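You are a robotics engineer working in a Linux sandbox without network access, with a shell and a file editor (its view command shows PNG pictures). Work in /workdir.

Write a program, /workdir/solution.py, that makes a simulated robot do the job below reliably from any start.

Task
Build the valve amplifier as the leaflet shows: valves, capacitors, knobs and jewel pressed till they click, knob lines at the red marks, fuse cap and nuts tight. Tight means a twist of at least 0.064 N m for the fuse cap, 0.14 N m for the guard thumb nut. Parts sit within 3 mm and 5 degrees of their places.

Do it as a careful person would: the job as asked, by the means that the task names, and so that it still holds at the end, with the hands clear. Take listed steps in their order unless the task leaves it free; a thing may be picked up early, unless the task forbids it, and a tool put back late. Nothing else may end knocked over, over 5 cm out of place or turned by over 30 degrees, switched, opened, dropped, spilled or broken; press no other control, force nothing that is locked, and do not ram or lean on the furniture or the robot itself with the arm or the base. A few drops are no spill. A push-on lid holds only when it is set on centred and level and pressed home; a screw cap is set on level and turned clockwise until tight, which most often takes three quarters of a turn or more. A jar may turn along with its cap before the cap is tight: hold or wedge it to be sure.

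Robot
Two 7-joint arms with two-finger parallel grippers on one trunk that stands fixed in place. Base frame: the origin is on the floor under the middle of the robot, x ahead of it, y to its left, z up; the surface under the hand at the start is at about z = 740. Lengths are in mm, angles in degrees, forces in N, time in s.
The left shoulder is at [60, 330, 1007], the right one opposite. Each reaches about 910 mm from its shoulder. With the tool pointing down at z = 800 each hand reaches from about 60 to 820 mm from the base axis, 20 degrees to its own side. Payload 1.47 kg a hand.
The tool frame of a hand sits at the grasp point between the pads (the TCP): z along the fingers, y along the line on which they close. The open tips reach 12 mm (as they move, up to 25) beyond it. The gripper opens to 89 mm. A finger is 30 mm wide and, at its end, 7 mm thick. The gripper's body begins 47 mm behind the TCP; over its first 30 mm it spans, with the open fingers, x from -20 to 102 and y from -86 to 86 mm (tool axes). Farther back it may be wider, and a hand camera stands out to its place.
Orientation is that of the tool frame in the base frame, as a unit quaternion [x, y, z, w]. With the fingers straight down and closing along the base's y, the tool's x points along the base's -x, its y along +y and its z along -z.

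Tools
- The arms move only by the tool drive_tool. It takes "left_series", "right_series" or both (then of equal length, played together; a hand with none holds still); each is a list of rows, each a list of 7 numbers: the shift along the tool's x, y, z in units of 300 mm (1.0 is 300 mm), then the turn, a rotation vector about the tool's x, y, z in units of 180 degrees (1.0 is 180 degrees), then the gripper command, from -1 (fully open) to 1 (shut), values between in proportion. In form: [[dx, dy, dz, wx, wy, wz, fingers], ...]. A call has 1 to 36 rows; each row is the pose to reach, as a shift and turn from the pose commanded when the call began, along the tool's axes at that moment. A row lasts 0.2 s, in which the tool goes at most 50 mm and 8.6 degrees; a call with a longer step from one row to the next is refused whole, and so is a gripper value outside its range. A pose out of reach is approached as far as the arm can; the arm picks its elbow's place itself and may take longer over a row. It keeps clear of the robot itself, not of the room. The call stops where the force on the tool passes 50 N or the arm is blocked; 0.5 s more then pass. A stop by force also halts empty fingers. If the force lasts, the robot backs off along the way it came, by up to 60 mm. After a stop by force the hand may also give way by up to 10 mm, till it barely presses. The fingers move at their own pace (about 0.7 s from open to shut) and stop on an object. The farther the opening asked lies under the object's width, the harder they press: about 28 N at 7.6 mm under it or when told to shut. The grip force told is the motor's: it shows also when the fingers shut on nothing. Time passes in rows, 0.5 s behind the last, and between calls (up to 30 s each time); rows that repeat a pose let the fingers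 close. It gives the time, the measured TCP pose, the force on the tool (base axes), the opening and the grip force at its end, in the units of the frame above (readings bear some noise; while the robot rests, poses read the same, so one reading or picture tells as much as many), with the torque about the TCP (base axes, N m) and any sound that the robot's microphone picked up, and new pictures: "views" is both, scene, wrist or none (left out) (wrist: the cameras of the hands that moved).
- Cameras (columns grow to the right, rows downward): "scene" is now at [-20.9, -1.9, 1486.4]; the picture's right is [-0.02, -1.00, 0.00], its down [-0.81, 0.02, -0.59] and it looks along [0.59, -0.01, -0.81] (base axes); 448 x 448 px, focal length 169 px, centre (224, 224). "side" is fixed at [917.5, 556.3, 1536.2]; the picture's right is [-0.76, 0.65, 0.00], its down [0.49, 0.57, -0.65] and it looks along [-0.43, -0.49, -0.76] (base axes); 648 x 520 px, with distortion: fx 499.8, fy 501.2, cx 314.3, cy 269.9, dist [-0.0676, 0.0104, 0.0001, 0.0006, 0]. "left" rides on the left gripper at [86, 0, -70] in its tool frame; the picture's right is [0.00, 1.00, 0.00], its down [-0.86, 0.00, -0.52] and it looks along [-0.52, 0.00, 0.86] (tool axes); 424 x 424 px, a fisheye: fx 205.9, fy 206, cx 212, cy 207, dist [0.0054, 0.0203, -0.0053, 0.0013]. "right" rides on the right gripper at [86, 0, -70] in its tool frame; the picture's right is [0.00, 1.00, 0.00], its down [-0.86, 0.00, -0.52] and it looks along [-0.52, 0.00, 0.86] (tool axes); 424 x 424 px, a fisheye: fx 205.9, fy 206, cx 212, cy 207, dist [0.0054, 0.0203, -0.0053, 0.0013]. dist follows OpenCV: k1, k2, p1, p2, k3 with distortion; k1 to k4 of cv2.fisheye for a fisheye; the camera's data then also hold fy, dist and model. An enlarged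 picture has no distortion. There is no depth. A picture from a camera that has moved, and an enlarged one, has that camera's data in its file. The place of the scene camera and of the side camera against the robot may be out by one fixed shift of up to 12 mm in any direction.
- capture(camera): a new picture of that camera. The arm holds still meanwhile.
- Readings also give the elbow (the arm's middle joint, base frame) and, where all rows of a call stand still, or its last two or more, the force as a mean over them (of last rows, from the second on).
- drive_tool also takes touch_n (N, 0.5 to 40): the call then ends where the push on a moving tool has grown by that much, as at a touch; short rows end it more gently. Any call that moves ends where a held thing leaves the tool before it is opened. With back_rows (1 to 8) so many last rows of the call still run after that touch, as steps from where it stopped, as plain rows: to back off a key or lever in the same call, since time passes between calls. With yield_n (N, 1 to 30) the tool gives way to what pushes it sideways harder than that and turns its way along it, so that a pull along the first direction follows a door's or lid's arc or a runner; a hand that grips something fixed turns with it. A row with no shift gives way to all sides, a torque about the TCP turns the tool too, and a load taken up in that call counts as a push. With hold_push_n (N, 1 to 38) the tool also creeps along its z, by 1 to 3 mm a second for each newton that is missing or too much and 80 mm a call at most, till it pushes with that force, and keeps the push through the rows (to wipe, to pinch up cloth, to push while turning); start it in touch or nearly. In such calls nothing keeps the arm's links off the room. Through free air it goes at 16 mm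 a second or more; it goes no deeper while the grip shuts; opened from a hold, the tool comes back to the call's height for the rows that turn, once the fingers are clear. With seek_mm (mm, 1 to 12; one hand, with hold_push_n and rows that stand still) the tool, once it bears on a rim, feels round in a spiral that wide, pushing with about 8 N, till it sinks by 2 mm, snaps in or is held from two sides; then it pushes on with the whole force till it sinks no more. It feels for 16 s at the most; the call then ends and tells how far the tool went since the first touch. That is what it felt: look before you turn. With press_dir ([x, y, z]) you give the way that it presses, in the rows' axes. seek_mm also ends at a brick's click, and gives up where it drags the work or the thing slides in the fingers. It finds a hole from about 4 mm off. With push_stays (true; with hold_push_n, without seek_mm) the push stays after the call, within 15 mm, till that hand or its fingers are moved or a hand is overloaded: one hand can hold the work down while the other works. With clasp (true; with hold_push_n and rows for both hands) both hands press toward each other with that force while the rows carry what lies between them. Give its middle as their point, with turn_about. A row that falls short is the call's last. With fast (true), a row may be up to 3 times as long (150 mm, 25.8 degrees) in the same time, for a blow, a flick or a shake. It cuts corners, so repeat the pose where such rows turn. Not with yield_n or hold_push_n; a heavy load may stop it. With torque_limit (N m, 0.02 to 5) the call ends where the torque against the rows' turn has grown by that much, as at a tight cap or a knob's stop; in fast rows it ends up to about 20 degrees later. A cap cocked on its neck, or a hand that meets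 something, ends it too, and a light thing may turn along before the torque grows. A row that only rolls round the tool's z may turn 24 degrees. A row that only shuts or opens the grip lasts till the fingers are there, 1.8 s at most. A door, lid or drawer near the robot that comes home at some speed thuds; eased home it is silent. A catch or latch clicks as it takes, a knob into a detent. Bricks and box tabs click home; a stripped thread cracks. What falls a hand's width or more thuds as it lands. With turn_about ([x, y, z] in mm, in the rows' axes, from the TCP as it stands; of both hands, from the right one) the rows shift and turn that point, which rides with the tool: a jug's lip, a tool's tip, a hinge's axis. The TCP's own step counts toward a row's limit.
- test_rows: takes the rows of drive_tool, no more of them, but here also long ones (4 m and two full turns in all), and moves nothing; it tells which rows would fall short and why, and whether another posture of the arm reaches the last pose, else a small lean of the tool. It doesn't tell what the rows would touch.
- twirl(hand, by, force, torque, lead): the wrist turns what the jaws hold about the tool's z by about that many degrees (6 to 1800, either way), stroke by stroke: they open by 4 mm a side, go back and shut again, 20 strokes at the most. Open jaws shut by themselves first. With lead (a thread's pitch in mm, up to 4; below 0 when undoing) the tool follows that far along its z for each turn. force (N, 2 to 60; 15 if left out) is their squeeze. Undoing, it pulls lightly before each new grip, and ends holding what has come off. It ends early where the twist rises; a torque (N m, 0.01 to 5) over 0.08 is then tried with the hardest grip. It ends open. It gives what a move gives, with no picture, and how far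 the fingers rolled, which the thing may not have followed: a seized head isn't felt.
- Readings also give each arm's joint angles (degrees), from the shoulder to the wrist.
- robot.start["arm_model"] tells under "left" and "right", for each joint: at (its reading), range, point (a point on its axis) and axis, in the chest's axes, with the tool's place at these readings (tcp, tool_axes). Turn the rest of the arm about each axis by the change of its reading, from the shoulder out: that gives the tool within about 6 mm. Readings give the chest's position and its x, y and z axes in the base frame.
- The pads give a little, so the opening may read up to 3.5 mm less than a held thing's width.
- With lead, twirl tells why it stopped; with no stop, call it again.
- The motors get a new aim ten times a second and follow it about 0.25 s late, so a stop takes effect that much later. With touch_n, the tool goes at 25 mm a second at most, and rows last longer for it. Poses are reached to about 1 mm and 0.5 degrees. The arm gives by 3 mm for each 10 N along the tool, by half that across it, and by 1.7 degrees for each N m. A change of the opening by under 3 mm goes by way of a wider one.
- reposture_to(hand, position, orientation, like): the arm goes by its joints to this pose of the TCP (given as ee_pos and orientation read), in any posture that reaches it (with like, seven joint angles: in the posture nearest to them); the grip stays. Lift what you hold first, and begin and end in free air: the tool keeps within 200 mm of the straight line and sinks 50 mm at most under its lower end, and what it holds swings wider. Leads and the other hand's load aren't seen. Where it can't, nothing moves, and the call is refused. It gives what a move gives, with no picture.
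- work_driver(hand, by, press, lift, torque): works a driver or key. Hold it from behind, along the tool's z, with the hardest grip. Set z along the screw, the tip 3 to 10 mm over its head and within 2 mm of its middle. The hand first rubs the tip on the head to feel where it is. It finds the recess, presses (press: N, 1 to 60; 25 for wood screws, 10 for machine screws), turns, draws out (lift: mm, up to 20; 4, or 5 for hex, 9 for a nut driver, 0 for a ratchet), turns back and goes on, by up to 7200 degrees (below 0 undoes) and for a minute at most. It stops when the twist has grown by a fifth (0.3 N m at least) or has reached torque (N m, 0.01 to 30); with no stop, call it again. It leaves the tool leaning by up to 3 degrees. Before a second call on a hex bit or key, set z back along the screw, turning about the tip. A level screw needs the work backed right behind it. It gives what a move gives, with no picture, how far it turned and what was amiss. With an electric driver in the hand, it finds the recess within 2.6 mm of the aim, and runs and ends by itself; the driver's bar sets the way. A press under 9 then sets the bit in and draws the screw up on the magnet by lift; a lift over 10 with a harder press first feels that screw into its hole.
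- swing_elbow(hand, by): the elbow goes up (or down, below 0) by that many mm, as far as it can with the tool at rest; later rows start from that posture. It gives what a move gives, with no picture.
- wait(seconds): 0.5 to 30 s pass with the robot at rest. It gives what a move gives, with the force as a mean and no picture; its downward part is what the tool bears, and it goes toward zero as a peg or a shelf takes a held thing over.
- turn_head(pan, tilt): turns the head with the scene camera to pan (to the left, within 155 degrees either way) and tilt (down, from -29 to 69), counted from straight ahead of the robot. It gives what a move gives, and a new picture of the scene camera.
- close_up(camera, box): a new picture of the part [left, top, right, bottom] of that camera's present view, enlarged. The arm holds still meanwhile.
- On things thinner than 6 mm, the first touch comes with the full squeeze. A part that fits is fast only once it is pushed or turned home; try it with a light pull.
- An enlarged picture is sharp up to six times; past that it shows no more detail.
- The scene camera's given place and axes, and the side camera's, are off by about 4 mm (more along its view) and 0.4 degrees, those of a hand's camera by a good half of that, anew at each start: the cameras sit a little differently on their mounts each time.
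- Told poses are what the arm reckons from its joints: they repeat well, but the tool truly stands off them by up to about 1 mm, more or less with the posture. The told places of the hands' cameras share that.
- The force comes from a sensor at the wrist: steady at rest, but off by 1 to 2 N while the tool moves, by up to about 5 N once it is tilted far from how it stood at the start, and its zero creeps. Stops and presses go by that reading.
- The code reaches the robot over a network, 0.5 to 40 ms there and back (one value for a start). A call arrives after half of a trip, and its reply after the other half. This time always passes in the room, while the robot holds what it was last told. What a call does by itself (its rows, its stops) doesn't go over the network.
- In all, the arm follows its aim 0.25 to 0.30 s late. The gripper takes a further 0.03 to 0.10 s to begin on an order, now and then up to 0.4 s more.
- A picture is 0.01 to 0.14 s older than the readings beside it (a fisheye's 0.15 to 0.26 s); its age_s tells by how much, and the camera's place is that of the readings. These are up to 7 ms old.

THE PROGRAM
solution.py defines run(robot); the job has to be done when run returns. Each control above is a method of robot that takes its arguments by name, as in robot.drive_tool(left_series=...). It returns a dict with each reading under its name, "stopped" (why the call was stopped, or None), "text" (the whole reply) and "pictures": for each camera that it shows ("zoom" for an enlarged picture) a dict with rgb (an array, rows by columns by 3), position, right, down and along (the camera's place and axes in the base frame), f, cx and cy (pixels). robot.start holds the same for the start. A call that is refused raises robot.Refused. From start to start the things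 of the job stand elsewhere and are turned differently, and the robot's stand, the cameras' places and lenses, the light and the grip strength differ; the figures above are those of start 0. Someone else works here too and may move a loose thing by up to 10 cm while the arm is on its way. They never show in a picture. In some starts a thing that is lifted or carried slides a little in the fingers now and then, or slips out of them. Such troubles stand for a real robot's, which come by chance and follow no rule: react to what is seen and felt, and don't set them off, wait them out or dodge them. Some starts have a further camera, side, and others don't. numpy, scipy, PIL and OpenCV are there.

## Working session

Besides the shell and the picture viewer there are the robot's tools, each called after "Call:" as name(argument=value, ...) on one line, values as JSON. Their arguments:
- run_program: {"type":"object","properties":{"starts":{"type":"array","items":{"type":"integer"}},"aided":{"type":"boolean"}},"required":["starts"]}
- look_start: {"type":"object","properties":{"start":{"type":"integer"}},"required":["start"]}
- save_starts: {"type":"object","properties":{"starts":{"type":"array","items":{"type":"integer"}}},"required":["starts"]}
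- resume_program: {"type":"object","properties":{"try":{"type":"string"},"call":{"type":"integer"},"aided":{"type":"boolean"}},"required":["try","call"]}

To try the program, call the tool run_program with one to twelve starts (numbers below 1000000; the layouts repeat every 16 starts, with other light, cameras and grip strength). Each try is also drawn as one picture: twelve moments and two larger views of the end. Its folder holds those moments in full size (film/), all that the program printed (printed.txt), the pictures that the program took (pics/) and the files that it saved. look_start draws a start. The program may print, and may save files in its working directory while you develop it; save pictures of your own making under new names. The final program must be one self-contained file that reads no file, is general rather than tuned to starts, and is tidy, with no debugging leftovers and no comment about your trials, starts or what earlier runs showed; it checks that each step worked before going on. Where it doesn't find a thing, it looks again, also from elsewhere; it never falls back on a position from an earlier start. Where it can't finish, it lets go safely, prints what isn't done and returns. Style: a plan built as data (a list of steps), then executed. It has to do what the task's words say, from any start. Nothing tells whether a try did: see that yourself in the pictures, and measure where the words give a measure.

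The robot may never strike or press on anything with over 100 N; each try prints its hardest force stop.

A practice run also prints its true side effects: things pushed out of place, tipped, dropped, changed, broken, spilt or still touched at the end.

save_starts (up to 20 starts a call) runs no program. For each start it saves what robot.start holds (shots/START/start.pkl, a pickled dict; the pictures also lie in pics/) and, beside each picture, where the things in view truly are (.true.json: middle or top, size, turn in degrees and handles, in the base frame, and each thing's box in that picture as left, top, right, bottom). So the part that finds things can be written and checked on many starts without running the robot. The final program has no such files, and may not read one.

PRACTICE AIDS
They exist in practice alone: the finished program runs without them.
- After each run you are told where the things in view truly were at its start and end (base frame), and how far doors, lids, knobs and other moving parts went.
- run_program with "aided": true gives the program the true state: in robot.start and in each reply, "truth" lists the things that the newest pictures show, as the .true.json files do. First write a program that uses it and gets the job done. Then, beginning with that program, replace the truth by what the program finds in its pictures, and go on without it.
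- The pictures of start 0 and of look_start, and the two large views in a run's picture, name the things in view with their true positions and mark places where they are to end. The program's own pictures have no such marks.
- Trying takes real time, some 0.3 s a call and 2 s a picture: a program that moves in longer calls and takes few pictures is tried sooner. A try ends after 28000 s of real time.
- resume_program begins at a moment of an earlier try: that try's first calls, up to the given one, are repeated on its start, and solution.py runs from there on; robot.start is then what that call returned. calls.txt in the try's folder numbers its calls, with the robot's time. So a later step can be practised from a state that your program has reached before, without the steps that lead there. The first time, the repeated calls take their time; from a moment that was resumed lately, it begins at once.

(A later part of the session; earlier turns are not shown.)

```bash
cd /workdir; cat src/f_search.py src/g_bench.py src/h_grasp.py
```

```text
# ---------------------------------------------------------------- searching the pictures

CELL = 3.0
GRID = np.stack(np.meshgrid(np.arange(180, 1100, CELL), np.arange(-720, 720, CELL), [TABLE], indexing='ij'), -1)[:, :, 0]


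def cell_of(point):
    cells = np.clip(np.rint((point - GRID[0, 0])[..., :2] / CELL), 0, np.subtract(GRID.shape[:2], 1)).astype(int)
    return cells[..., 0], cells[..., 1]


def lying(shape, middle, direction):
    """The pose of a round part on its side, the top toward this bearing."""
    return standing(*middle, direction) @ turn(y=90) @ shift(z=-shape.size[2] / 2)


def from_above(view, image, height):
    """An image of this view laid on a level plane over the table, and where it shows that plane."""
    pixels = view.project(GRID + height * UP)
    return sample(image, pixels), view.shows(pixels)


def search_flat(shape, views, floor, count=3):
    """The likeliest poses of a shape with a flat top, by its edges on that top."""
    height, field, seen = shape.size[2], 0.0, 1.0
    for view in views:
        image, shown = from_above(view, cv2.GaussianBlur(view.toned(shape.tone), (0, 0), 1.5), floor + height)
        field, seen = field + slopes(image, 0.8) * shown[..., None], seen + shown
    field = np.float32(field / seen[..., None])
    points, _, outward, shown, _, signs = shape.lines.transpose(1, 0, 2)
    keep = (shown[:, 2] > 0) & (abs(points[:, 2] - height) < 12)
    half, found = int(np.hypot(*shape.size[:2]) / 2 / CELL) + 2, []
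    for yaw in range(0, 360, 3):
        kernel = np.zeros((2 * half + 1, 2 * half + 1, 2), np.float32)
        cells = np.rint(apply(turn(z=yaw), points[keep])[:, :2] / CELL).astype(int) + half
        np.add.at(kernel, tuple(cells.T), apply(turn(z=yaw), outward * signs)[keep, 1::-1])
        scores = cv2.matchTemplate(field, kernel, cv2.TM_CCORR)
        best = np.unravel_index(scores.argmax(), scores.shape)
        found.append((scores[best], standing(*GRID[half:, half:][best][:2], TABLE + floor, yaw)))
    poses = []
    for _, pose in sorted(found, key=lambda entry: -entry[0]):
        if all(np.linalg.norm(pose[:3, 3] - other[:3, 3]) > 15 or pose[:3, 0] @ other[:3, 0] < 0.9 for other in poses):
            poses.append(pose)
    return poses[:count]


def disc(radius):
    across = 2 * round(radius / CELL) + 1
    return cv2.getStructuringElement(cv2.MORPH_ELLIPSE, (across, across))


def within(pose, size, margin=0.0, points=GRID):
    """Which points lie over the footprint of a box."""
    return (abs(apply(inverse(pose), points)[..., :2]) < np.array(size[:2]) / 2 + margin).all(-1)


def bare_table(views):
    """Where some view shows the wood, which has the warmer half of the colours."""
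    bare = np.zeros(GRID.shape[:2], bool)
    for hand in {view.hand for view in views}:
        laid = [from_above(view, view.colours, 0.0) for view in views if view.hand is hand]
        colours = np.concatenate([image[shown] for image, shown in laid])
        warmth = colours[:, 0] - colours[:, 2]
        wood = np.median(colours[warmth >= np.median(warmth)], 0)
        for image, shown in laid:
            red, green, blue = np.moveaxis(image - wood, 2, 0)
            bare |= shown & (abs(red - blue) < 0.15) & (abs(red - green) < 0.07) & (abs(green + 0.1) < 0.6)
    return bare


def standing_out(tone, views, height, radius):
    """By how much this tone changes round each place at this height, in the view where it changes least."""
    least = np.full(GRID.shape[:2], np.inf)
    for view in views:
        across = 2 * round(radius * view.f / (view.camera[2, 3] - TABLE - height)) + 1
        contrast = cv2.morphologyEx(view.toned(tone), cv2.MORPH_GRADIENT, np.ones((across, across)))
        contrast, shown = from_above(view, contrast, height)
        least[shown] = np.minimum(least, contrast)[shown]
    return np.where(np.isfinite(least), least, 0.0)


def agreement(shape, pose, shifts, views, fields):
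    """How well the pictures' edges agree with the shape's, for each of these shifts of the pose."""
    total, count = np.zeros(len(shifts)), 25.0
    for view in views:
        points, across, signs = edges_seen(shape, pose, view)
        points, across, signs = points[signs != 0], across[signs != 0], signs[signs != 0]
        ways = unit(view.project(points + across) - view.project(points)) * signs[:, None]
        pixels = view.project(shifts[:, None] + points)
        shown = view.shows(pixels)
        total += ((sample(fields[view], pixels) * ways).sum(2) * shown).sum(1)
        count = count + shown.sum(1)
    return total / count


def search_round(shape, views, floors, allowed, count, on_side=False):
    """The likeliest poses of a round part, upright or on its side."""
    radius, height = shape.size[0] / 2, shape.size[2]
    fields = {view: slopes(view.toned(shape.tone), 1.5 * view.f / (view.camera[2, 3] - TABLE), 0.9) for view in views}
    attitudes = [lying(shape, radius * UP, direction) for direction in range(0, 360, 15)] if on_side else [shift()]
    probe = radius if on_side else height - radius * shape.dome
    cells = allowed & (standing_out(shape.tone, views, probe + TRAY_FLOOR / 2, radius + 3) > 0.2)
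    places = GRID[cells] + floors[cells][:, None] * UP
    _, patches = np.unique(places[:, :2] // 45, axis=0, return_inverse=True)
    found = []
    for patch in np.unique(patches):
        group = places[patches == patch]
        middle = group.mean(0)
        near = [view for view in views if view.shows(view.project(group + probe * UP)).any()]
        for attitude in attitudes:
            scores = agreement(shape, shift(*middle) @ attitude, group - middle, near, fields)
            found += [(scores[k], shift(*group[k]) @ attitude) for k in np.argsort(-scores)[:1 if on_side else 20]]
    best = []
    for score, pose in sorted(found, key=lambda entry: -entry[0]):
        if score < 0.1 or len(best) == count:
            break
        if all(abs(apply(pose - other, [0 * UP, height * UP])).max() > 7 for other in best):
            best.append(pose)
    return best
# ---------------------------------------------------------------- what is where

@dataclass(eq=False)
class Part:
    kind: Kind
    pose: np.ndarray
    seated: bool = False

    @property
    def middle(self):
        return apply(self.pose, UP * self.kind.shape.size[2] / 2)

    @property
    def upright(self):
        return tilt_of(self.pose) < 30

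    def points(self):
        return apply(self.pose, self.kind.shape.surface())

    def footprint(self, margin):
        x, y, z = self.kind.shape.size
        if self.upright and self.kind.round:
            return span(GRID, self.middle) < x / 2 + margin
        if self.upright:
            return within(self.pose, (x, y), margin)
        return within(standing(*self.middle, bearing(self.pose[:3, 2])), (z, x), margin)

    def refit(self, views, windows):
        """Corrects the pose by these pictures, and tells how well they bear it out."""
        shape, free = self.kind.shape, not (self.upright and self.kind.round)
        poses = [self.pose]
        if not self.upright:
            poses.append(self.pose @ shift(z=shape.sections[0][1] + shape.size[2]) @ turn(y=180))
        poses = [fit(shape, pose, views, (5, 5, 0.15, 0, 0, 8 * free), windows) for pose in poses]
        ends = [shape] + [self.kind.plug] * bool(self.kind.plug)
        self.pose = max(poses, key=lambda pose: sum(support(end, pose, views) for end in ends))
        return support(shape, self.pose, views)

    def find_marks(self, views, within_angle=180):
        """Turns the pose till its marks lie on those in the pictures, and tells how well they show."""
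        angles = np.arange(-within_angle, within_angle + 1, 3)
        scores = np.array([sum(support(mark, self.pose @ turn(z=angle), views) for mark in self.kind.marks)
                           for angle in angles])
        weights = np.maximum(scores - scores.max() / 2, 0) * (abs(angles - angles[scores.argmax()]) < 15) + 1e-9
        self.pose = self.pose @ turn(z=np.average(angles, weights=weights))
        return scores.max()


def best_flat(shape, views, floor):
    poses = [fit(shape, pose, views, (9, 9, 0, 0, 0, 3), (8, 6, 4, 3, 2)) for pose in search_flat(shape, views, floor)]
    return max(poses, key=lambda pose: support(shape, pose, views))


class Bench:
    """The chassis, the trays, the parts, and the clutter round them."""

    def __init__(self, chassis, views):
        self.chassis = chassis
        self.trays = [best_flat(shape, views, 0) for shape in TRAYS]
        self.parts = []
        for kind in (PLATE, COVER):
            self.find(kind, views, 1)
        known = within(self.chassis, CHASSIS.size, 12) | (self.floors(12) > 0) | self.taken(12)
        clutter = cv2.morphologyEx(np.uint8(~(bare_table(views) | known)), cv2.MORPH_CLOSE, disc(21))
        _, labels, sizes, _ = cv2.connectedComponentsWithStats(cv2.morphologyEx(clutter, cv2.MORPH_OPEN, disc(18)))
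        self.clutter = (labels > 0) & (sizes[labels, cv2.CC_STAT_AREA] * CELL ** 2 > 8000) & ~known
        self.rejected, self.last_seen = [], {}
        for sure in (True, False):
            for kind in KINDS:
                missing = sum(step.kind is kind for step in PLAN) - len(self.loose(kind))
                if missing:
                    self.find(kind, views, missing, sure)

    def loose(self, kind):
        return [part for part in self.parts if part.kind is kind and not part.seated]

    def lose(self, part):
        """Forgets a part that is not where it was taken to be."""
        self.parts.remove(part)
        self.rejected.append(part)
        self.last_seen[part.kind] = part.middle

    def move_chassis(self, pose):
        for part in self.parts:
            if part.seated:
                part.pose = pose @ inverse(self.chassis) @ part.pose
        self.chassis = pose

    def floors(self, margin=0.0):
        """The height over the table of what a part would stand on."""
        return TRAY_FLOOR * np.any([within(pose, shape.size, margin) for shape, pose in zip(TRAYS, self.trays)], 0)

    def floor_under(self, point):
        return TABLE + self.floors()[cell_of(point)]

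    def taken(self, margin):
        return np.any([part.footprint(margin) for part in self.parts] + [np.zeros(GRID.shape[:2], bool)], 0)

    def find(self, kind, views, count, sure=False):
        """Adds up to so many parts of a kind that these pictures show in places where no other part is known."""
        shape = kind.shape
        if kind.round:
            allowed = ~(self.taken(3) | within(self.chassis, CHASSIS.size, 5))
            allowed &= (cv2.dilate(np.uint8(self.clutter), disc(12 * sure)) == 0) | (self.floors() > 0)
            for part in self.rejected:
                allowed &= ~part.footprint(6) | (part.kind is not kind)
            poses = search_round(shape, views, self.floors(), allowed, 16)
            if kind.rolls and not sure:
                poses += search_round(shape, views, self.floors(), allowed, 12, on_side=True)
        else:
            poses = search_flat(shape, views, PLATE_RAILS if kind is PLATE else TRAY_FLOOR / 2)
            for pose in poses * (kind is COVER):
                pose[2, 3] = self.floor_under(pose[:3, 3])
        found = [Part(kind, pose) for pose in poses]
        scores = [part.refit(views, (6, 4, 3, 2)[kind.round:]) for part in found]
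        added = []
        for score, part in sorted(zip(scores, found), key=lambda entry: -entry[0]):
            if score > (0.45 if sure else 0.2) and len(added) < count and not self.taken(2)[cell_of(part.middle)]:
                if kind.marks and part.upright:
                    part.find_marks([view for view in views if view.shows(view.project(part.middle[None]))[0]])
                self.parts.append(part)
                added.append(part)
                log('found', kind.name, round(score, 2), part.middle, 'up' if part.upright else 'lying')
        return added

    def clutter_points(self):
        """The clutter, taken to rise away from the robot as the leaflet does."""
        depth = np.zeros(GRID.shape[:2])
        for row, cells in enumerate(self.clutter & np.maximum.accumulate(~self.clutter)):
            depth[row] = (depth[row - 1] + CELL) * cells
        points = GRID + np.minimum(10 + 1.8 * depth, 280)[..., None] * UP
        return points[::2, ::2][depth[::2, ::2] > 0]

    def obstacles(self, without=None):
        """Points on all things but one."""
        points = [apply(self.chassis, CHASSIS_POINTS), self.clutter_points()]
        for shape, pose in zip(TRAYS, self.trays):
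            shell = box_points(shape.size, 4)
            points += [apply(pose, shell[~within(np.eye(4), shape.size, -1, shell)]),
                       apply(pose, box_points((*shape.size[:2], TRAY_FLOOR), 12))]
        return np.concatenate(points + [part.points() for part in self.parts if part is not without])

    def free(self, chassis=True):
        """How far each place on the table is from anything, or from anything but the chassis."""
        empty = ~(self.clutter | self.taken(0) | (self.floors() > 0) | within(self.chassis, CHASSIS.size) & chassis)
        return CELL * cv2.distanceTransform(np.pad(np.uint8(empty), 1), cv2.DIST_L2, 5)[1:-1, 1:-1]

    def seat(self, step, facing=0.0):
        return self.chassis @ standing(*step.seat, facing)


# ---------------------------------------------------------------- choosing grasps

PLAY = 10.0
HOVER = 12.0


@dataclass
class Transfer:
    """A way to move a part: the hand, the part's pose in the tool frame, the width gripped, and where it goes."""
    hand: Hand
    grip: np.ndarray
    width: float
    goal: np.ndarray
    to_seat: bool
    cost: float


def pinching(point, yaw, lean, width, bite, offset=0.0):
    """The tool pose that has this point between the pads, bite from their tips and offset toward their lower side."""
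    return downward(point, yaw, lean) @ shift(-offset * np.sign(lean), 0, bite - tip_reach(width))


def ways_to_take(part):
    """Tool poses that take a part, with the width between the pads."""
    kind, (length, width, height) = part.kind, part.kind.shape.size
    bite = min(12, (height - kind.tips) / 2)
    if not part.upright:
        point = apply(part.pose, UP * min(kind.tips + bite, 0.62 * height))
        for yaw, lean in product(bearing(part.pose[:3, 2]) + np.array([0, 180]), range(-60, 61, 10)):
            sine, cosine = abs(np.sin(np.radians(lean))), np.cos(np.radians(lean))
            yield pinching(point, yaw, lean, width, (width / 2 - 2.2 - 8 * sine) / cosine, 8), width
        return
    for yaw, lean in product(range(0, 360, 15 if kind.round else 90), (0, -10, -20, -30, -40, -50, -60)):
        across = length if yaw % 180 else width
        sine, cosine = abs(np.sin(np.radians(lean))), np.cos(np.radians(lean))
        offset = 8 * (height < 25)
        level = max(kind.tips + bite, min(kind.tips, 4) + bite * cosine + (16 - offset) * sine)
        if across + PLAY < OPEN and level < height - 2:
            yield pinching(apply(part.pose, level * UP), yaw_of(part.pose) + yaw, lean, across, bite, offset), across


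def clearance(tool, width, points):
    """The gap between these points and the gripper, on its way in along its axis."""
    boxes = np.array(gripper_boxes(width))
    low, high = boxes[:, 0::2] - (0, 0, 300), boxes[:, 1::2]
    local = apply(inverse(tool), points)
    local = local[(abs(local[:, :2] - (25, 0)) < 105).all(1) & (local[:, 2] < 45), None]
    return np.maximum(low - local, local - high).max(2).min(initial=20.0)


def in_the_way(tool, target, points):
    """How far these points reach into the camera's sight of a target."""
    sight = apply(tool, CAMERA_MOUNT[:3, 3]) - target
    rays = points[points[:, 2] > target[2] + 5] - target
    along = np.clip(rays @ unit(sight), 0, np.linalg.norm(sight))
    return 16 - np.linalg.norm(rays - along[:, None] * unit(sight), axis=1).min(initial=16.0)


def strain(hand, tool, width, points, lift=30.0):
    """How awkward this tool pose is; without bound if the arm cannot take it or would hit something."""
    reach, roll = min(hand.spare_reach(tool), hand.spare_reach(shift(z=lift) @ tool)), abs(hand.roll(tool))
    lowest = apply(tool, gripper_corners(width))[:, 2].min()
    if reach < 4 or roll > 155 or lowest < TABLE + 1.5:
        return np.inf
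    gap = clearance(tool, width + PLAY, points[points[:, 2] > lowest - 1.5])
    lean = 180 - tilt_of(tool)
    sideways = lean * (1 - heading(bearing(tool[:3, 3] - hand.shoulder)) @ heading(bearing(tool[:3, 2])))
    if gap < 0.5 or sideways > 55:
        return np.inf
    return 30 / gap + 20 / reach + 2 * (roll / 150) ** 4 + lean / 10 + sideways / 10


def free_spots(bench, hand, part, count=6):
    """Places on the bare table where this hand can comfortably set a part down and take it again."""
    reach = span(GRID, hand.shoulder)
    merit = np.minimum(bench.free(), 90) - abs(reach - 480) / 5 - abs(GRID[..., 1] - hand.sign * 150) / 15
    merit[(bench.free() < 25 + part.kind.shape.size[0] / 2) | (reach < 330) | (reach > 660)] = -np.inf
    spots = []
    while len(spots) < count and np.isfinite(merit.max()):
        spots.append(GRID[np.unravel_index(merit.argmax(), merit.shape)])
        merit[span(GRID, spots[-1]) < 70] = -np.inf
    return spots


def plan_transfer(bench, hands, part, step, aside=False):
    """The best way to bring a part to its seat; failing that, to stand it on a free spot; failing that, to lay it there."""
    kind, points = part.kind, bench.obstacles(without=part)
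    near = points[span(points, part.middle) < 280]
    takes = [(cost + np.linalg.norm(turn_of(inverse(hand.pose) @ tool)) / 200, hand, inverse(tool) @ part.pose, width)
             for hand in hands for tool, width in ways_to_take(part) if (cost := strain(hand, tool, width, near)) < np.inf]
    takes.sort(key=lambda take: take[0])

    def best(goals, steepest, to_seat=False):
        found, known = Transfer(None, None, 0, None, to_seat, np.inf), {}
        for cost, hand, grip, width in takes:
            if cost > found.cost or 180 - tilt_of(grip) > steepest:
                continue
            for extra, goal in goals[hand]:
                tool = goal @ inverse(grip)
                key = hand, *np.round(tool[:3, :3], 1).flat, *np.round(tool[:3, 3] / 5)
                if key not in known:
                    near = points[span(points, goal[:3, 3]) < 280]
                    lift = step.entry + HOVER if to_seat else 30
                    known[key] = strain(hand, tool, width, near, lift)
                    if to_seat and known[key] < np.inf:
                        known[key] += in_the_way(shift(z=lift) @ tool, goal[:3, 3] + lift * UP, near) / 2
                total = cost + extra + known[key] + to_seat * (kind.marks is not KNOB.marks and bool(kind.marks)) \
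                    * 20 * max(-grip[0, 0] - 0.2, 0)
                if total < found.cost:
                    found = Transfer(hand, grip, width, goal, to_seat, total)
        return found if found.hand else None

    seats = dict.fromkeys(hands, [(0, bench.seat(step, facing)) for facing in step.facings])
    found = not aside and best(seats, 1 if step.twist else 21, to_seat=True)
    if not found:
        spots = {hand: list(enumerate(free_spots(bench, hand, part))) for hand in hands}
        found = best({hand: [(rank / 3, standing(*spot, yaw)) for rank, spot in spots[hand] for yaw in range(0, 360, 30)]
                      for hand in hands}, 62)
    if not found and not part.upright:
        spin = standing(*part.middle, bearing(part.pose[:3, 2]))
        found = best({hand: [(rank / 3 + abs(swing) / 10, standing(*(spot + UP * kind.shape.size[0] / 2),
                                                                   bearing(hand.shoulder - spot) + swing)
                              @ inverse(spin) @ part.pose) for rank, spot in spots[hand] for swing in range(-90, 91, 30)]
                      for hand in hands}, 180)
    if not found:
        raise Trouble(f'no way to take the {kind.name} at {part.middle.round()}')
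    return found


def shortfall(bench, hands, chassis):
    """How far the worst seat lies beyond the easy reach of the hand on its part's side."""
    worst = 0.0
    for step in PLAN:
        for part in bench.loose(step.kind):
            hand = min(hands, key=lambda hand: span(hand.shoulder, part.middle))
            place = apply(chassis, step.seat) + UP * (step.entry + HOVER + step.kind.tips + 25)
            worst = max(worst, 14 - hand.spare_reach(downward(place, 0)))
    return worst


def plan_pull(bench, hands):
    """The shortest clear pull that brings all seats within reach: the hand, its pose at the transformer, the way."""
    room = bench.free(chassis=False)
    outline = apply(bench.chassis, box_points((280, 190, 0), 10))
    gap_at = {}
    options = []
    for way in map(np.array, product(range(0, -261, -10), range(-90, 91, 10), [0])):
        path = outline + np.linspace(0.25, 1, 4)[:, None, None] * way
        gap = room[cell_of(path)].min()
        options.append((np.linalg.norm(way) / 10 + 2 * shortfall(bench, hands, shift(*way) @ bench.chassis)
                        + 300 / (gap + 3), way))
    way = min(options, key=lambda option: option[0])[1]
    points = bench.obstacles()
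    points = points[~within(bench.chassis @ shift(y=60), (70, 56), 0, points)]
    pulls = []
    for hand, yaw, lean in product(hands, range(0, 360, 90), (0, -10, -20, -30, -40)):
        width = 66 if yaw % 180 else 52
        tool = bench.chassis @ pinching((0, 60, 78), yaw, lean, width, 12)
        cost = strain(hand, tool, width, points) + strain(hand, shift(*way) @ tool, width, apply(shift(*way), points))
        pulls.append((cost - 2 * abs(tool[:3, 1] @ unit(way)), hand, tool, width))
    cost, hand, tool, width = min(pulls, key=lambda pull: pull[0])
    if cost == np.inf:
        raise Trouble('no way to take hold of the chassis')
    return hand, tool, width, way
```

```bash
cd /workdir; cat src/i_work.py dev/debug.py dev/main.py dev/off.py dev/t2.py dev/t6.py
```

```text
# ---------------------------------------------------------------- the work

SURVEY = [(410, 500, 12), (410, 300, 12), (410, 100, 12), (595, 100, 12), (595, 300, 12), (595, 500, 12),
          (760, 500, 23), (760, 300, 23), (760, 100, 23)]
WIDE = (12, 9, 9, 6, 6, 4, 3, 2, 1.5, 1)
SPIRAL = [(0, 0), (1, 0), (1, 1), (0, 1), (-1, 1), (-1, 0), (-1, -1), (0, -1), (1, -1), (2, -1), (2, 0), (2, 1), (1, 2),
          (0, 2), (-1, 2), (-2, 1), (-2, 0), (-2, -1), (-1, -2), (0, -2), (1, -2)]


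class Builder:
    """Finds the things on the table and fits the parts."""

    def __init__(self, robot):
        readings = dict(robot.start)
        self.hands = [Hand(robot, readings, side) for side in ('right', 'left')]
        self.bench = None

    # ---- looking

    def park(self, hand):
        goal = downward((300, hand.sign * 560, 1080), hand.sign * 40)
        if span(hand.pose[:3, 3], goal[:3, 3]) > 30:
            hand.travel(goal)

    def use(self, hand):
        """Clears the other arm out of this one's way."""
        for other in self.hands:
            if other is not hand:
                self.park(other)

    def survey(self, near=None):
        """Pictures of the whole table from above, or of the surroundings of a point."""
        views = []
        for hand, (x, y, lean) in product(self.hands, SURVEY):
            middle = np.array([x + 400 * np.tan(np.radians(lean - 12)), hand.sign * y, TABLE])
            if near is None or (abs(middle - near)[:2] < (190, 230)).all():
                self.use(hand)
                hand.opening *= bool(hand.load)
                hand.travel(camera_at((x, hand.sign * y, 1140), 0, lean))
                views += [hand.picture(middle + (0, side, 0), 150) for side in (-110, 110)]
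        return views

    def view_from(self, hand, target, yaw, height=1040.0, slant=22.0):
        """Brings the camera to look down on a target from this side."""
        eye = target + (height - target[2]) * (UP + np.tan(np.radians(slant)) * heading(yaw))
        self.use(hand)
        hand.travel(camera_at(eye, yaw, 0))

    def calibrate(self, chassis, views):
        """Looks at the chassis from several sides, which tells where it is and how the cameras sit on the hands."""
        middle = apply(chassis, DECK * UP)
        views = list(views)
        for hand in self.hands[::-1]:
            for side in (-150, -75, 0, 75):
                self.view_from(hand, middle, bearing(middle - hand.shoulder) + side * hand.sign)
                views += [hand.picture(apply(chassis, (x, -5, DECK)), 85) for x in (-60, 60)]
        chassis = fit(CHASSIS, chassis, views, (9, 9, 0, 0, 0, 3), WIDE, hands=self.hands)
        log('calibrated', chassis[:3, 3], yaw_of(chassis), [support(CHASSIS, chassis, [v for v in views if v.hand is h]) for h in self.hands], [((inverse(CAMERA_MOUNT) @ h.camera)[:3, 3], turn_of(inverse(CAMERA_MOUNT) @ h.camera)) for h in self.hands])
        if support(CHASSIS, chassis, views) < 0.5:
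            raise Trouble('the chassis is not found')
        return chassis

    def take_stock(self):
        views = self.survey()
        self.bench = Bench(self.calibrate(search_flat(CHASSIS, views, 0)[0], views), views)

    def refit_chassis(self, views, spread, windows):
        """Corrects the chassis' pose by pictures, if they bear it out."""
        bench = self.bench
        for view, part in product(views, bench.parts):
            if part.seated or part is view.hand.load:
                view.hide(part.points())
        pose = fit(CHASSIS, bench.chassis, views, (spread, spread, 0, 0, 0, spread / 5), windows)
        found = support(CHASSIS, pose, views)
        log('chassis', (pose - bench.chassis)[:3, 3], round(wrap(yaw_of(pose) - yaw_of(bench.chassis)), 2), 'support', round(found, 2))
        if found > 0.45:
            bench.move_chassis(pose)
        return found > 0.45

    def find_chassis(self, hand):
        """Looks for the chassis round the place where it was."""
        views, middle = [], apply(self.bench.chassis, DECK * UP)
        for side in (-60, 60):
            self.view_from(hand, middle, bearing(middle - hand.shoulder) + side, height=1130, slant=5)
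            views.append(hand.picture(middle, 210))
        before = self.bench.chassis
        for pose in search_flat(CHASSIS, views, 0):
            self.bench.move_chassis(pose)
            if self.refit_chassis(views, 9, WIDE):
                return
        self.bench.move_chassis(before)
        raise Trouble('the chassis is not found')

    def choose(self, kind):
        """The nearest loose part of a kind, looked for anew if none is known."""
        if not self.bench.loose(kind):
            lost = self.bench.last_seen.pop(kind, None)
            if lost is None or not self.bench.find(kind, self.survey(lost), 1):
                self.bench.find(kind, self.survey(), 1)
        if not self.bench.loose(kind):
            raise Trouble(f'no {kind.name} is found')
        return min(self.bench.loose(kind), key=lambda part: part.middle[0])

    def confirm(self, part, views):
        """Corrects a loose part's pose by close pictures. If they don't show it, it is no longer taken to be there."""
        before = part.pose
        found = part.refit(views, (6, 4, 3, 2, 1.5, 1))
        log('confirm', part.kind.name, (part.pose - before)[:3, 3], 'support', round(found, 2), part.pose[:3, 3])
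        if found < 0.3:
            part.pose = before
            self.bench.lose(part)
            raise Trouble(f'the {part.kind.name} is not where it was seen')

    # ---- moving parts

    def pull_chassis(self):
        """Draws the chassis near by its transformer till the hands reach all seats."""
        for _ in range(3):
            if shortfall(self.bench, self.hands, self.bench.chassis) < 6:
                return
            hand, tool, width, way = plan_pull(self.bench, self.hands)
            self.use(hand)
            hand.opening = OPEN
            hand.travel(tool)
            self.close_in(hand, tool, width, 45)
            hand.nudge(way, step=6)
            self.let_go(hand, OPEN, 45)
            self.bench.move_chassis(shift(*(hand.pose - tool)[:2, 3]) @ self.bench.chassis)
            self.find_chassis(hand)

    def close_in(self, hand, tool, width, depth):
        """Goes in along the fingers and shuts them on something of this width."""
        hand.go(tool @ shift(z=-depth))
        try:
            hand.go(tool, step=5, rest=1, touch_n=8)
            hand.set_opening(0)
            if not -4.5 < hand.width - width < 2.5:
                raise Trouble(f'the fingers shut to {hand.width} mm instead of {width} mm')
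        except Trouble:
            self.let_go(hand, width + PLAY, depth)
            raise

    def let_go(self, hand, opening, depth):
        hand.set_opening(opening)
        hand.load = None
        hand.move(hand.pose @ shift(z=-depth), step=15)

    def approach(self, part, step, aside):
        """Hovers over a part, looks at it, and settles how to take it."""
        kind, views = part.kind, []
        radius = max(kind.shape.size) / 2 + 20
        for look in range(2 if kind.marks or not part.upright else 1):
            transfer = plan_transfer(self.bench, self.hands, part, step, aside)
            hand, tool = transfer.hand, part.pose @ inverse(transfer.grip)
            hand.opening = transfer.width + PLAY
            self.use(hand)
            if look:
                self.view_from(hand, part.middle, bearing(part.middle - hand.shoulder)
                               - 100 * np.sign(hand.roll(tool)), height=1020)
            else:
                hand.travel(tool)
            views.append(hand.picture(part.middle, radius))
            self.confirm(part, views)
        if kind.marks and part.upright:
            before = yaw_of(part.pose)
            found = part.find_marks(views)
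            log('marks', round(found, 2), round(wrap(yaw_of(part.pose) - before), 1))
        return plan_transfer(self.bench, self.hands, part, step, aside), views

    def pick(self, part, step, aside):
        transfer, views = self.approach(part, step, aside)
        hand, kind = transfer.hand, part.kind
        log('transfer', hand.side, transfer.to_seat, round(transfer.cost, 1), 'lean', round(180 - tilt_of(transfer.grip)), transfer.goal[:3, 3])
        self.use(hand)
        hand.opening = transfer.width + PLAY
        tool = part.pose @ inverse(transfer.grip)
        depth = max(-apply(inverse(tool), part.points())[:, 2].min() + tip_reach(transfer.width) + 12, 20)
        hand.travel(tool)
        hand.go(tool @ shift(z=-depth), rest=2)
        self.confirm(part, views + [hand.picture(part.middle, max(kind.shape.size) / 2 + 15)])
        self.close_in(hand, part.pose @ inverse(transfer.grip), transfer.width, depth)
        hand.load, hand.grip = part, inverse(hand.pose) @ part.pose
        hand.grip = shift(y=-(inverse(hand.pose) @ [*part.middle, 1])[1]) @ hand.grip
        hand.go(shift(z=25) @ hand.pose, step=8)
        return transfer

    def check_load(self, hand, views, spread):
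        """Corrects how the part sits in the fingers by pictures."""
        part, before = hand.load, hand.grip
        if hand.width < part.kind.shape.size[1] - 5:
            part.pose, hand.load = hand.held, None
            self.bench.lose(part)
            raise Trouble(f'the {part.kind.name} slipped out of the fingers')
        shape, tool = part.kind.shape, views[0].tool
        part.pose = fit(shape, tool @ hand.grip, views, spread, (4, 3, 2, 1.5, 1, 1), frame=tool)
        marks = part.find_marks(views, 15) if part.kind.marks and part.upright else 0
        hand.grip = inverse(tool) @ part.pose
        log('load', (hand.grip - before)[:3, 3], turn_of(hand.grip @ inverse(before)), 'support', round(support(shape, part.pose, views), 2), 'marks', round(marks, 2))

    def put_down(self, transfer):
        """Sets the part down on a free spot."""
        hand, part = transfer.hand, transfer.hand.load
        hand.travel(transfer.goal @ inverse(hand.grip))
        hand.go(shift(z=20) @ transfer.goal @ inverse(hand.grip), rest=2)
        self.check_load(hand, [hand.picture(apply(hand.held, UP * part.kind.shape.size[2] / 2), 50)], (1, 0.3, 1, 0, 1, 0))
        hand.go(shift(z=6) @ transfer.goal @ inverse(hand.grip), rest=1)
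        hand.nudge(-12 * UP, step=1, touch_n=3)
        part.pose = shift(z=transfer.goal[2, 3] - hand.held[2, 3]) @ hand.held
        self.let_go(hand, transfer.width + 2 * PLAY, 55)

    def align(self, hand, goal):
        """Brings the load's foot as close to this pose as the arm can."""
        hand.go(goal @ inverse(hand.grip), rest=2)
        for _ in range(3):
            error = (goal - hand.held)[:3, 3] * (1, 1, 0)
            if abs(error).max() < 0.55:
                break
            hand.nudge(error * (abs(error) >= 0.55), rest=2)
        log('aligned', (hand.held - goal)[:3, 3], turn_of(hand.held @ inverse(goal)))

    def sink(self, hand, level, limit, rest_force):
        """Lowers the load's foot to this height, giving way sideways. Ends early at a click or at this push."""
        for _ in range(60):
            force, way = hand.force - rest_force, hand.held[2, 3] - level
            log('   sink', round(hand.held[2, 3] - TABLE, 1), force)
            if way < 0.3 or force[2] > limit or hand.clicked:
                break
            aside = np.clip(0.25 * force * (abs(force) > 0.7), -0.8, 0.8) * (1, 1, 0)
            if abs(force[:2]).max() > 2.2 + 0.25 * force[2] and _ % 3 < 2:
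                hand.nudge(aside, rest=1)
            elif way > 12 and np.linalg.norm(force) < 1.5:
                hand.nudge(aside - min(way - 6, 30) * UP, step=3, rest=1, touch_n=4)
            else:
                hand.nudge(aside - 1.5 * UP, rest=1)
        return hand.held[2, 3] - level < 0.3

    def enter(self, hand, rim, rest_force):
        """Lowers the load into the mouth of its seat, feeling round for it if it bears on the rim."""
        for before, after in zip(SPIRAL, SPIRAL[1:]):
            if self.sink(hand, rim - 2.5, 4, rest_force) or hand.clicked or hand.held[2, 3] < rim - 1.5:
                return
            log('feel', after, round(hand.held[2, 3] - rim, 2), hand.force - rest_force)
            hand.nudge((*np.subtract(after, before), 0), rest=1)
        raise Trouble(f'the {hand.load.kind.name} does not go into its seat')

    def seat(self, transfer, step):
        """Brings the part over its seat, takes aim, and puts it home."""
        hand, part, bench = transfer.hand, transfer.hand.load, self.bench
        home = inverse(bench.chassis) @ transfer.goal

        def goal(lift):
            return shift(z=lift) @ bench.chassis @ home

        hand.travel(goal(step.entry + HOVER) @ inverse(hand.grip))
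        part.pose = hand.held
        if not self.refit_chassis([hand.picture(goal(0)[:3, 3], 130)], 4, (6, 4, 3, 2, 1.5)):
            self.find_chassis(hand)
            hand.travel(goal(step.entry + HOVER) @ inverse(hand.grip))
        hand.go(goal(step.entry + HOVER) @ inverse(hand.grip), rest=2)
        if part.kind is PLATE:
            views = [hand.picture(apply(hand.held, (x, 0, 0)), 70) for x in (-85, 85)]
        else:
            views = [hand.picture(hand.held[:3, 3], 70)]
        self.check_load(hand, views, (1.5, 0.3, 0.3, 0.2, 0.5, 0.5))
        self.refit_chassis(views, 1, (2, 1.5, 1, 1))
        self.align(hand, goal(step.entry + 2))
        hand.sounds.clear()
        level, rest_force = goal(0)[2, 3], hand.force
        self.enter(hand, level + step.entry, rest_force)
        self.sink(hand, level - 3, 22 if step.click else 3, rest_force)
        log('entered', (inverse(hand.pose) @ goal(0))[:3, 3] - hand.grip[:3, 3])
        if step.twist:
            self.screw(hand, step, transfer.width)
        elif hand.held[2, 3] > level + 2.5 or step.click and not hand.clicked:
            raise Trouble(f'the {step.kind.name} does not go home')
        log('seated', (hand.held - goal(0))[:3, 3], turn_of(hand.held @ inverse(goal(0))), hand.sounds)
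        part.pose, part.seated = goal(0), True
        self.let_go(hand, transfer.width + PLAY, max(part.kind.shape.size[2] - part.kind.tips + 10, 25))
        log_after(self, hand, part, step)

    def screw(self, hand, step, width):
        """Turns the part clockwise, stroke by stroke, till it takes the step's twist."""
        start, points = hand.pose, self.bench.obstacles(without=hand.load)

        def room(way):
            fits = [strain(hand, start @ turn(z=way * angle), width, points, 0) < 15 for angle in range(10, 61, 10)]
            return 10 * (fits + [False]).index(False)

        back, ahead = room(-1), room(1)
        log('room', back, ahead)
        angle, total, zero = 0, 0, hand.read('moment')
        for _ in range(14):
            while angle < ahead:
                hand.drive([turn(z=5), turn(z=10), turn(z=10), turn(z=10)])
                angle += 10
                total += 10
                twist = hand.read('moment')[2] - zero[2]
                log('twist', total, round(twist, 3), round(hand.held[2, 3] - TABLE, 1), hand.force)
                if twist > 1.3 * step.twist:
                    return
            hand.set_opening(width + 8)
            hand.drive([turn(z=-(back + angle) * k / 6) for k in range(1, 7)])
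            angle = -back
            hand.set_opening(0)

    def recover(self):
        """Gets the hands clear, and sets down what they hold."""
        for hand in self.hands:
            if hand.load:
                hand.nudge(30 * UP)
            hand.rise()
            if hand.load:
                spot = free_spots(self.bench, hand, hand.load)[0]
                yaw = bearing(spot - hand.shoulder) - yaw_of(hand.pose) + yaw_of(hand.held)
                self.put_down(Transfer(hand, hand.grip, hand.width, standing(*spot, yaw), False, 0))

    def install(self, step):
        """Fits one part, starting over where something goes wrong."""
        for _ in range(7):
            try:
                log('STEP', step.kind.name, step.seat, self.hands[0].readings['clock'])
                transfer = self.pick(self.choose(step.kind), step, False)
                if transfer.to_seat:
                    return self.seat(transfer, step)
                self.put_down(transfer)
            except Trouble as trouble:
                print(f'{step.kind.name}: {trouble}')
                log('TROUBLE', trouble)
                self.recover()
        raise Trouble(f'the {step.kind.name} could not be fitted')


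import time, pickle, os, traceback
np.set_printoptions(precision=2, suppress=True, linewidth=250, legacy='1.25')
_N=[0];SH=[];T0=time.time()
def log(*a):
    with open('log.txt','a') as f: f.write(' '.join(str(x) for x in a)+'\n')
def log_call(h,control,args,r):
    _N[0]+=1;rows=args.get(h.side+'_series')
    o={k:v for k,v in args.items() if not k.endswith('series') and k not in('hand','position','orientation','like')}
    extra=[l for l in r['text'].splitlines() if l.startswith('heard')]
    log(f'   #{_N[0]} {r["clock"]} {h.side[0]} {control[:5]} {len(rows) if rows else ""} {o or ""} p{h.pose[:3,3]} F{h.force} M{h.read("moment")} w{h.width} q7={h.read("joint angles")[6]:.0f}',(r['stopped'] or '')[:95],*extra)
def log_picture(h,r,pose):
    _N[0]+=1
    s=dict(pic=r['pictures']['zoom'],pose=pose,side=h.side,width=h.width,tag=_N[0],camera=h.camera.copy(),truth=r.get('truth'),load=(KINDS.index(h.load.kind),h.grip.copy()) if h.load else None,
           chassis=B[0].bench.chassis.copy() if B[0].bench else None,parts=[(KINDS.index(p.kind),p.pose.copy(),p.seated) for p in B[0].bench.parts] if B[0].bench else [])
    os.makedirs('shots',exist_ok=True);pickle.dump(s,open(f'shots/{_N[0]:04d}.pkl','wb'));log(f'   #{_N[0]} picture')
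def log_after(b,hand,part,step):
    hand.drive([np.eye(4)]);v=hand.picture(part.middle,max(part.kind.shape.size)/2+25)
    p=fit(part.kind.shape,part.pose,[v],(.3,.3,4,1,1,0),(4,3,2,1.5,1));o=f'after {(p-part.pose)[:3,3]} tilt {tilt_of(p):.1f} support {support(part.kind.shape,p,[v]):.2f}'
    if part.kind.marks:
        q=Part(part.kind,p);m=q.find_marks([v],30);o+=f' marks {m:.2f} {wrap(yaw_of(q.pose)-yaw_of(part.pose)):.1f}'
    for t in pickle.load(open(f'shots/{_N[0]:04d}.pkl','rb'))['truth'] or []:
        if t['name'].endswith(part.kind.name) and span(t['centre'],part.middle)<15: o+=f' TRUTH {apply(inverse(b.bench.chassis),t["centre"])} foot {t["foot_top_z"][0]-TABLE} tilt {t["tilt"]} yaw {wrap(t["yaw"]-yaw_of(b.bench.chassis)):.0f}'
    log(o)
def save_state(b,k):
    pickle.dump(dict(k=k,n=_N[0],cams=[h.camera for h in b.hands],open=[h.opening for h in b.hands],bench={**b.bench.__dict__,'parts':[(KINDS.index(p.kind),p.pose,p.seated) for p in b.bench.parts],'rejected':[],'last_seen':{}}),open(f'state{k}.pkl','wb'))
    log('STATE',k,'call',_N[0],'wall',round(time.time()-T0))
def load_state(b,path):
    s=pickle.load(open(path,'rb'));_N[0]=s['n']
    for h,c,o in zip(b.hands,s['cams'],s['open']): h.camera,h.opening=c,o
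    b.bench=Bench.__new__(Bench);b.bench.__dict__.update(s['bench']);b.bench.parts=[Part(KINDS[k],p,se) for k,p,se in s['bench']['parts']]
    return s['k']
B=[None]
def run(robot):
    b=B[0]=Builder(robot);first=0
    try:
        if RESUME: first=load_state(b,RESUME)
        else:
            b.take_stock();save_state(b,-1)
        if first<=0: b.pull_chassis()
        for k,step in enumerate(PLAN):
            if k<first or k>=LAST: continue
            save_state(b,k);b.install(step)
        save_state(b,99)
        for h in b.hands: b.park(h)
    except Exception:
        log(traceback.format_exc());print(traceback.format_exc()[-600:])
import pickle,glob,numpy as np,cv2,sys,time,os
sys.path.insert(0,'/workdir');os.chdir('/workdir')
from mont import mont
np.set_printoptions(precision=2,suppress=True,linewidth=200)
LOG=[]
def log(*a): LOG.append(' '.join(str(x) for x in a))
for f in sorted(glob.glob('src/[a-h]_*.py')): exec(compile(open(f).read(),f,'exec'))
class FR: start=pickle.load(open('shots/0/start.pkl','rb'))
def FH(side): return Hand(FR,dict(FR.start),side)
def load(path,hands=None):
    S,T=pickle.load(open(glob.glob(path+'/shots.pkl')[0],'rb'));H=hands or {k:FH(k) for k in('left','right')};V=[]
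    for s in S:
        v=View(H[s['side']],s['pic'],s['pose'],s['width']);v.tag=s['tag'];v.rgb=s['pic']['rgb'];V.append(v)
    return V,T,H
def tpose(t): return standing(t['centre'][0],t['centre'][1],t['foot_top_z'][0],t['yaw'])
def draw(v,items,scale=1.5,gain=1.3,crop=None):
    im=cv2.resize(np.clip(v.rgb[:,:,::-1]*gain,0,255).astype(np.uint8),None,fx=scale,fy=scale,interpolation=cv2.INTER_CUBIC)
    for shape,pose in items:
        P=edges_seen(shape,pose,v)[0]
        if not len(P): continue
        U=v.project(P)
        for u,ok in zip(U,v.shows(U)): cv2.circle(im,(int((u[0]+.5)*scale),int((u[1]+.5)*scale)),1,(0,255,0) if ok else (0,0,255),-1)
    if crop:
        u=(v.project(apply(pose,UP*shape.size[2]/2))+.5)*scale;im=cv2.getRectSubPix(im,(crop,crop),tuple(u))
    return im
def calib(V,T,H,tag='chassis'):
    ch=[t for t in T if 'chassis' in t['name']][0];C=[v for v in V if v.tag==tag]
    p=fit(CHASSIS,tpose(ch),C,(20,20,0,0,0,5),(6,6,4,3,2,1.5,1,1),hands=list(H.values()));return p,C
def bench(n):
    c,tr,P,bare,cl=pickle.load(open(f'v/bench{n}.pkl','rb'));B=Bench.__new__(Bench)
    B.chassis,B.trays,B.parts,B.bare,B.clutter,B.rejected=c,tr,[Part(KINDS[k],p) for k,p in P],bare,cl,[];return B
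exec(open('dev/off.py').read())
for n in map(int,sys.argv[1:]):
    V,T,H=load(f'runs/01[12]_start{n}');t0=time.time();LOG.clear()
    B=Bench(fit(CHASSIS,search_flat(CHASSIS,V,0)[0],V,(9,9,0,0,0,3),(12,9,9,6,6,4,3,2,2),hands=list(H.values())),V);o=f'{n} {len(B.parts)}'
    for p,l in zip(B.parts,LOG):
        d=[span(p.middle,t['centre']) for t in T];t=T[np.argmin(d)];s=float(l.split(p.kind.name)[1].split()[0])
        ok=min(d)<9 and t['name'].endswith(p.kind.name) and (t['tilt']<20)==p.upright
        if not ok and not(p.kind in(JEWEL,KNOB) and s>.5) or s<0.4: o+=f' | {p.kind.name} {s} '+('ok' if ok else f'{p.middle.round()} {t["name"] if min(d)<15 else ""}')
        if ok and p.kind.marks and p.upright: o+=f' {wrap(yaw_of(p.pose)-t["yaw"]-(90 if p.kind is KNOB else -90)):.0f}'
        if ok and not p.upright: o+=f' L{bearing(p.pose[:3,2]):.0f}'
    pickle.dump((B.chassis,B.trays,[(KINDS.index(p.kind),p.pose) for p in B.parts],None,B.clutter),open(f'v/bench{n}.pkl','wb'))
    print(o,f'{time.time()-t0:.0f}s',flush=True)
exec(open('dev/off.py').read())
H=[FH('right'),FH('left')]
for n in map(int,sys.argv[1:]):
    B=bench(n);t0=time.time();o=f'{n} ch {B.chassis[:2,3].round()} {yaw_of(B.chassis):.0f} short {shortfall(B,H,B.chassis):.0f}'
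    if shortfall(B,H,B.chassis)>0:
        try:
            h,tool,w,way=plan_pull(B,H);B.chassis=shift(*way)@B.chassis
            gap=B.free(False)[cell_of(apply(B.chassis,box_points((280,190,0),10)))].min()
            o+=f' pull {way[:2]} {h.side[0]} w{w} lean{180-tilt_of(tool):.0f} rest {shortfall(B,H,B.chassis):.0f} gap {gap:.0f}'
        except Trouble as e: o+=str(e)
    o+='\n    '
    for st in PLAN:
        if not B.loose(st.kind): o+=' MISSING';continue
        p=min(B.loose(st.kind),key=lambda p:p.middle[0]);o+=' '+''.join(w[0] for w in st.kind.name.split())+':'
        for k in range(4):
            try: T=plan_transfer(B,H,p,st)
            except Trouble as e: o+=f'FAIL{p.middle[:2].round()}';p.seated=True;p.pose=B.seat(st);break
            lean=180-tilt_of(p.pose@inverse(T.grip))
            o+=('' if T.hand.sign*p.middle[1]>0 else 'X')+(f'L{lean:.0f}/' if lean>1 else '')+f'{T.cost:.0f}'+('' if T.to_seat else '>')
            p.pose=T.goal
            if T.to_seat: p.seated=True;break
    print(o,f'{time.time()-t0:.0f}s',flush=True)
```

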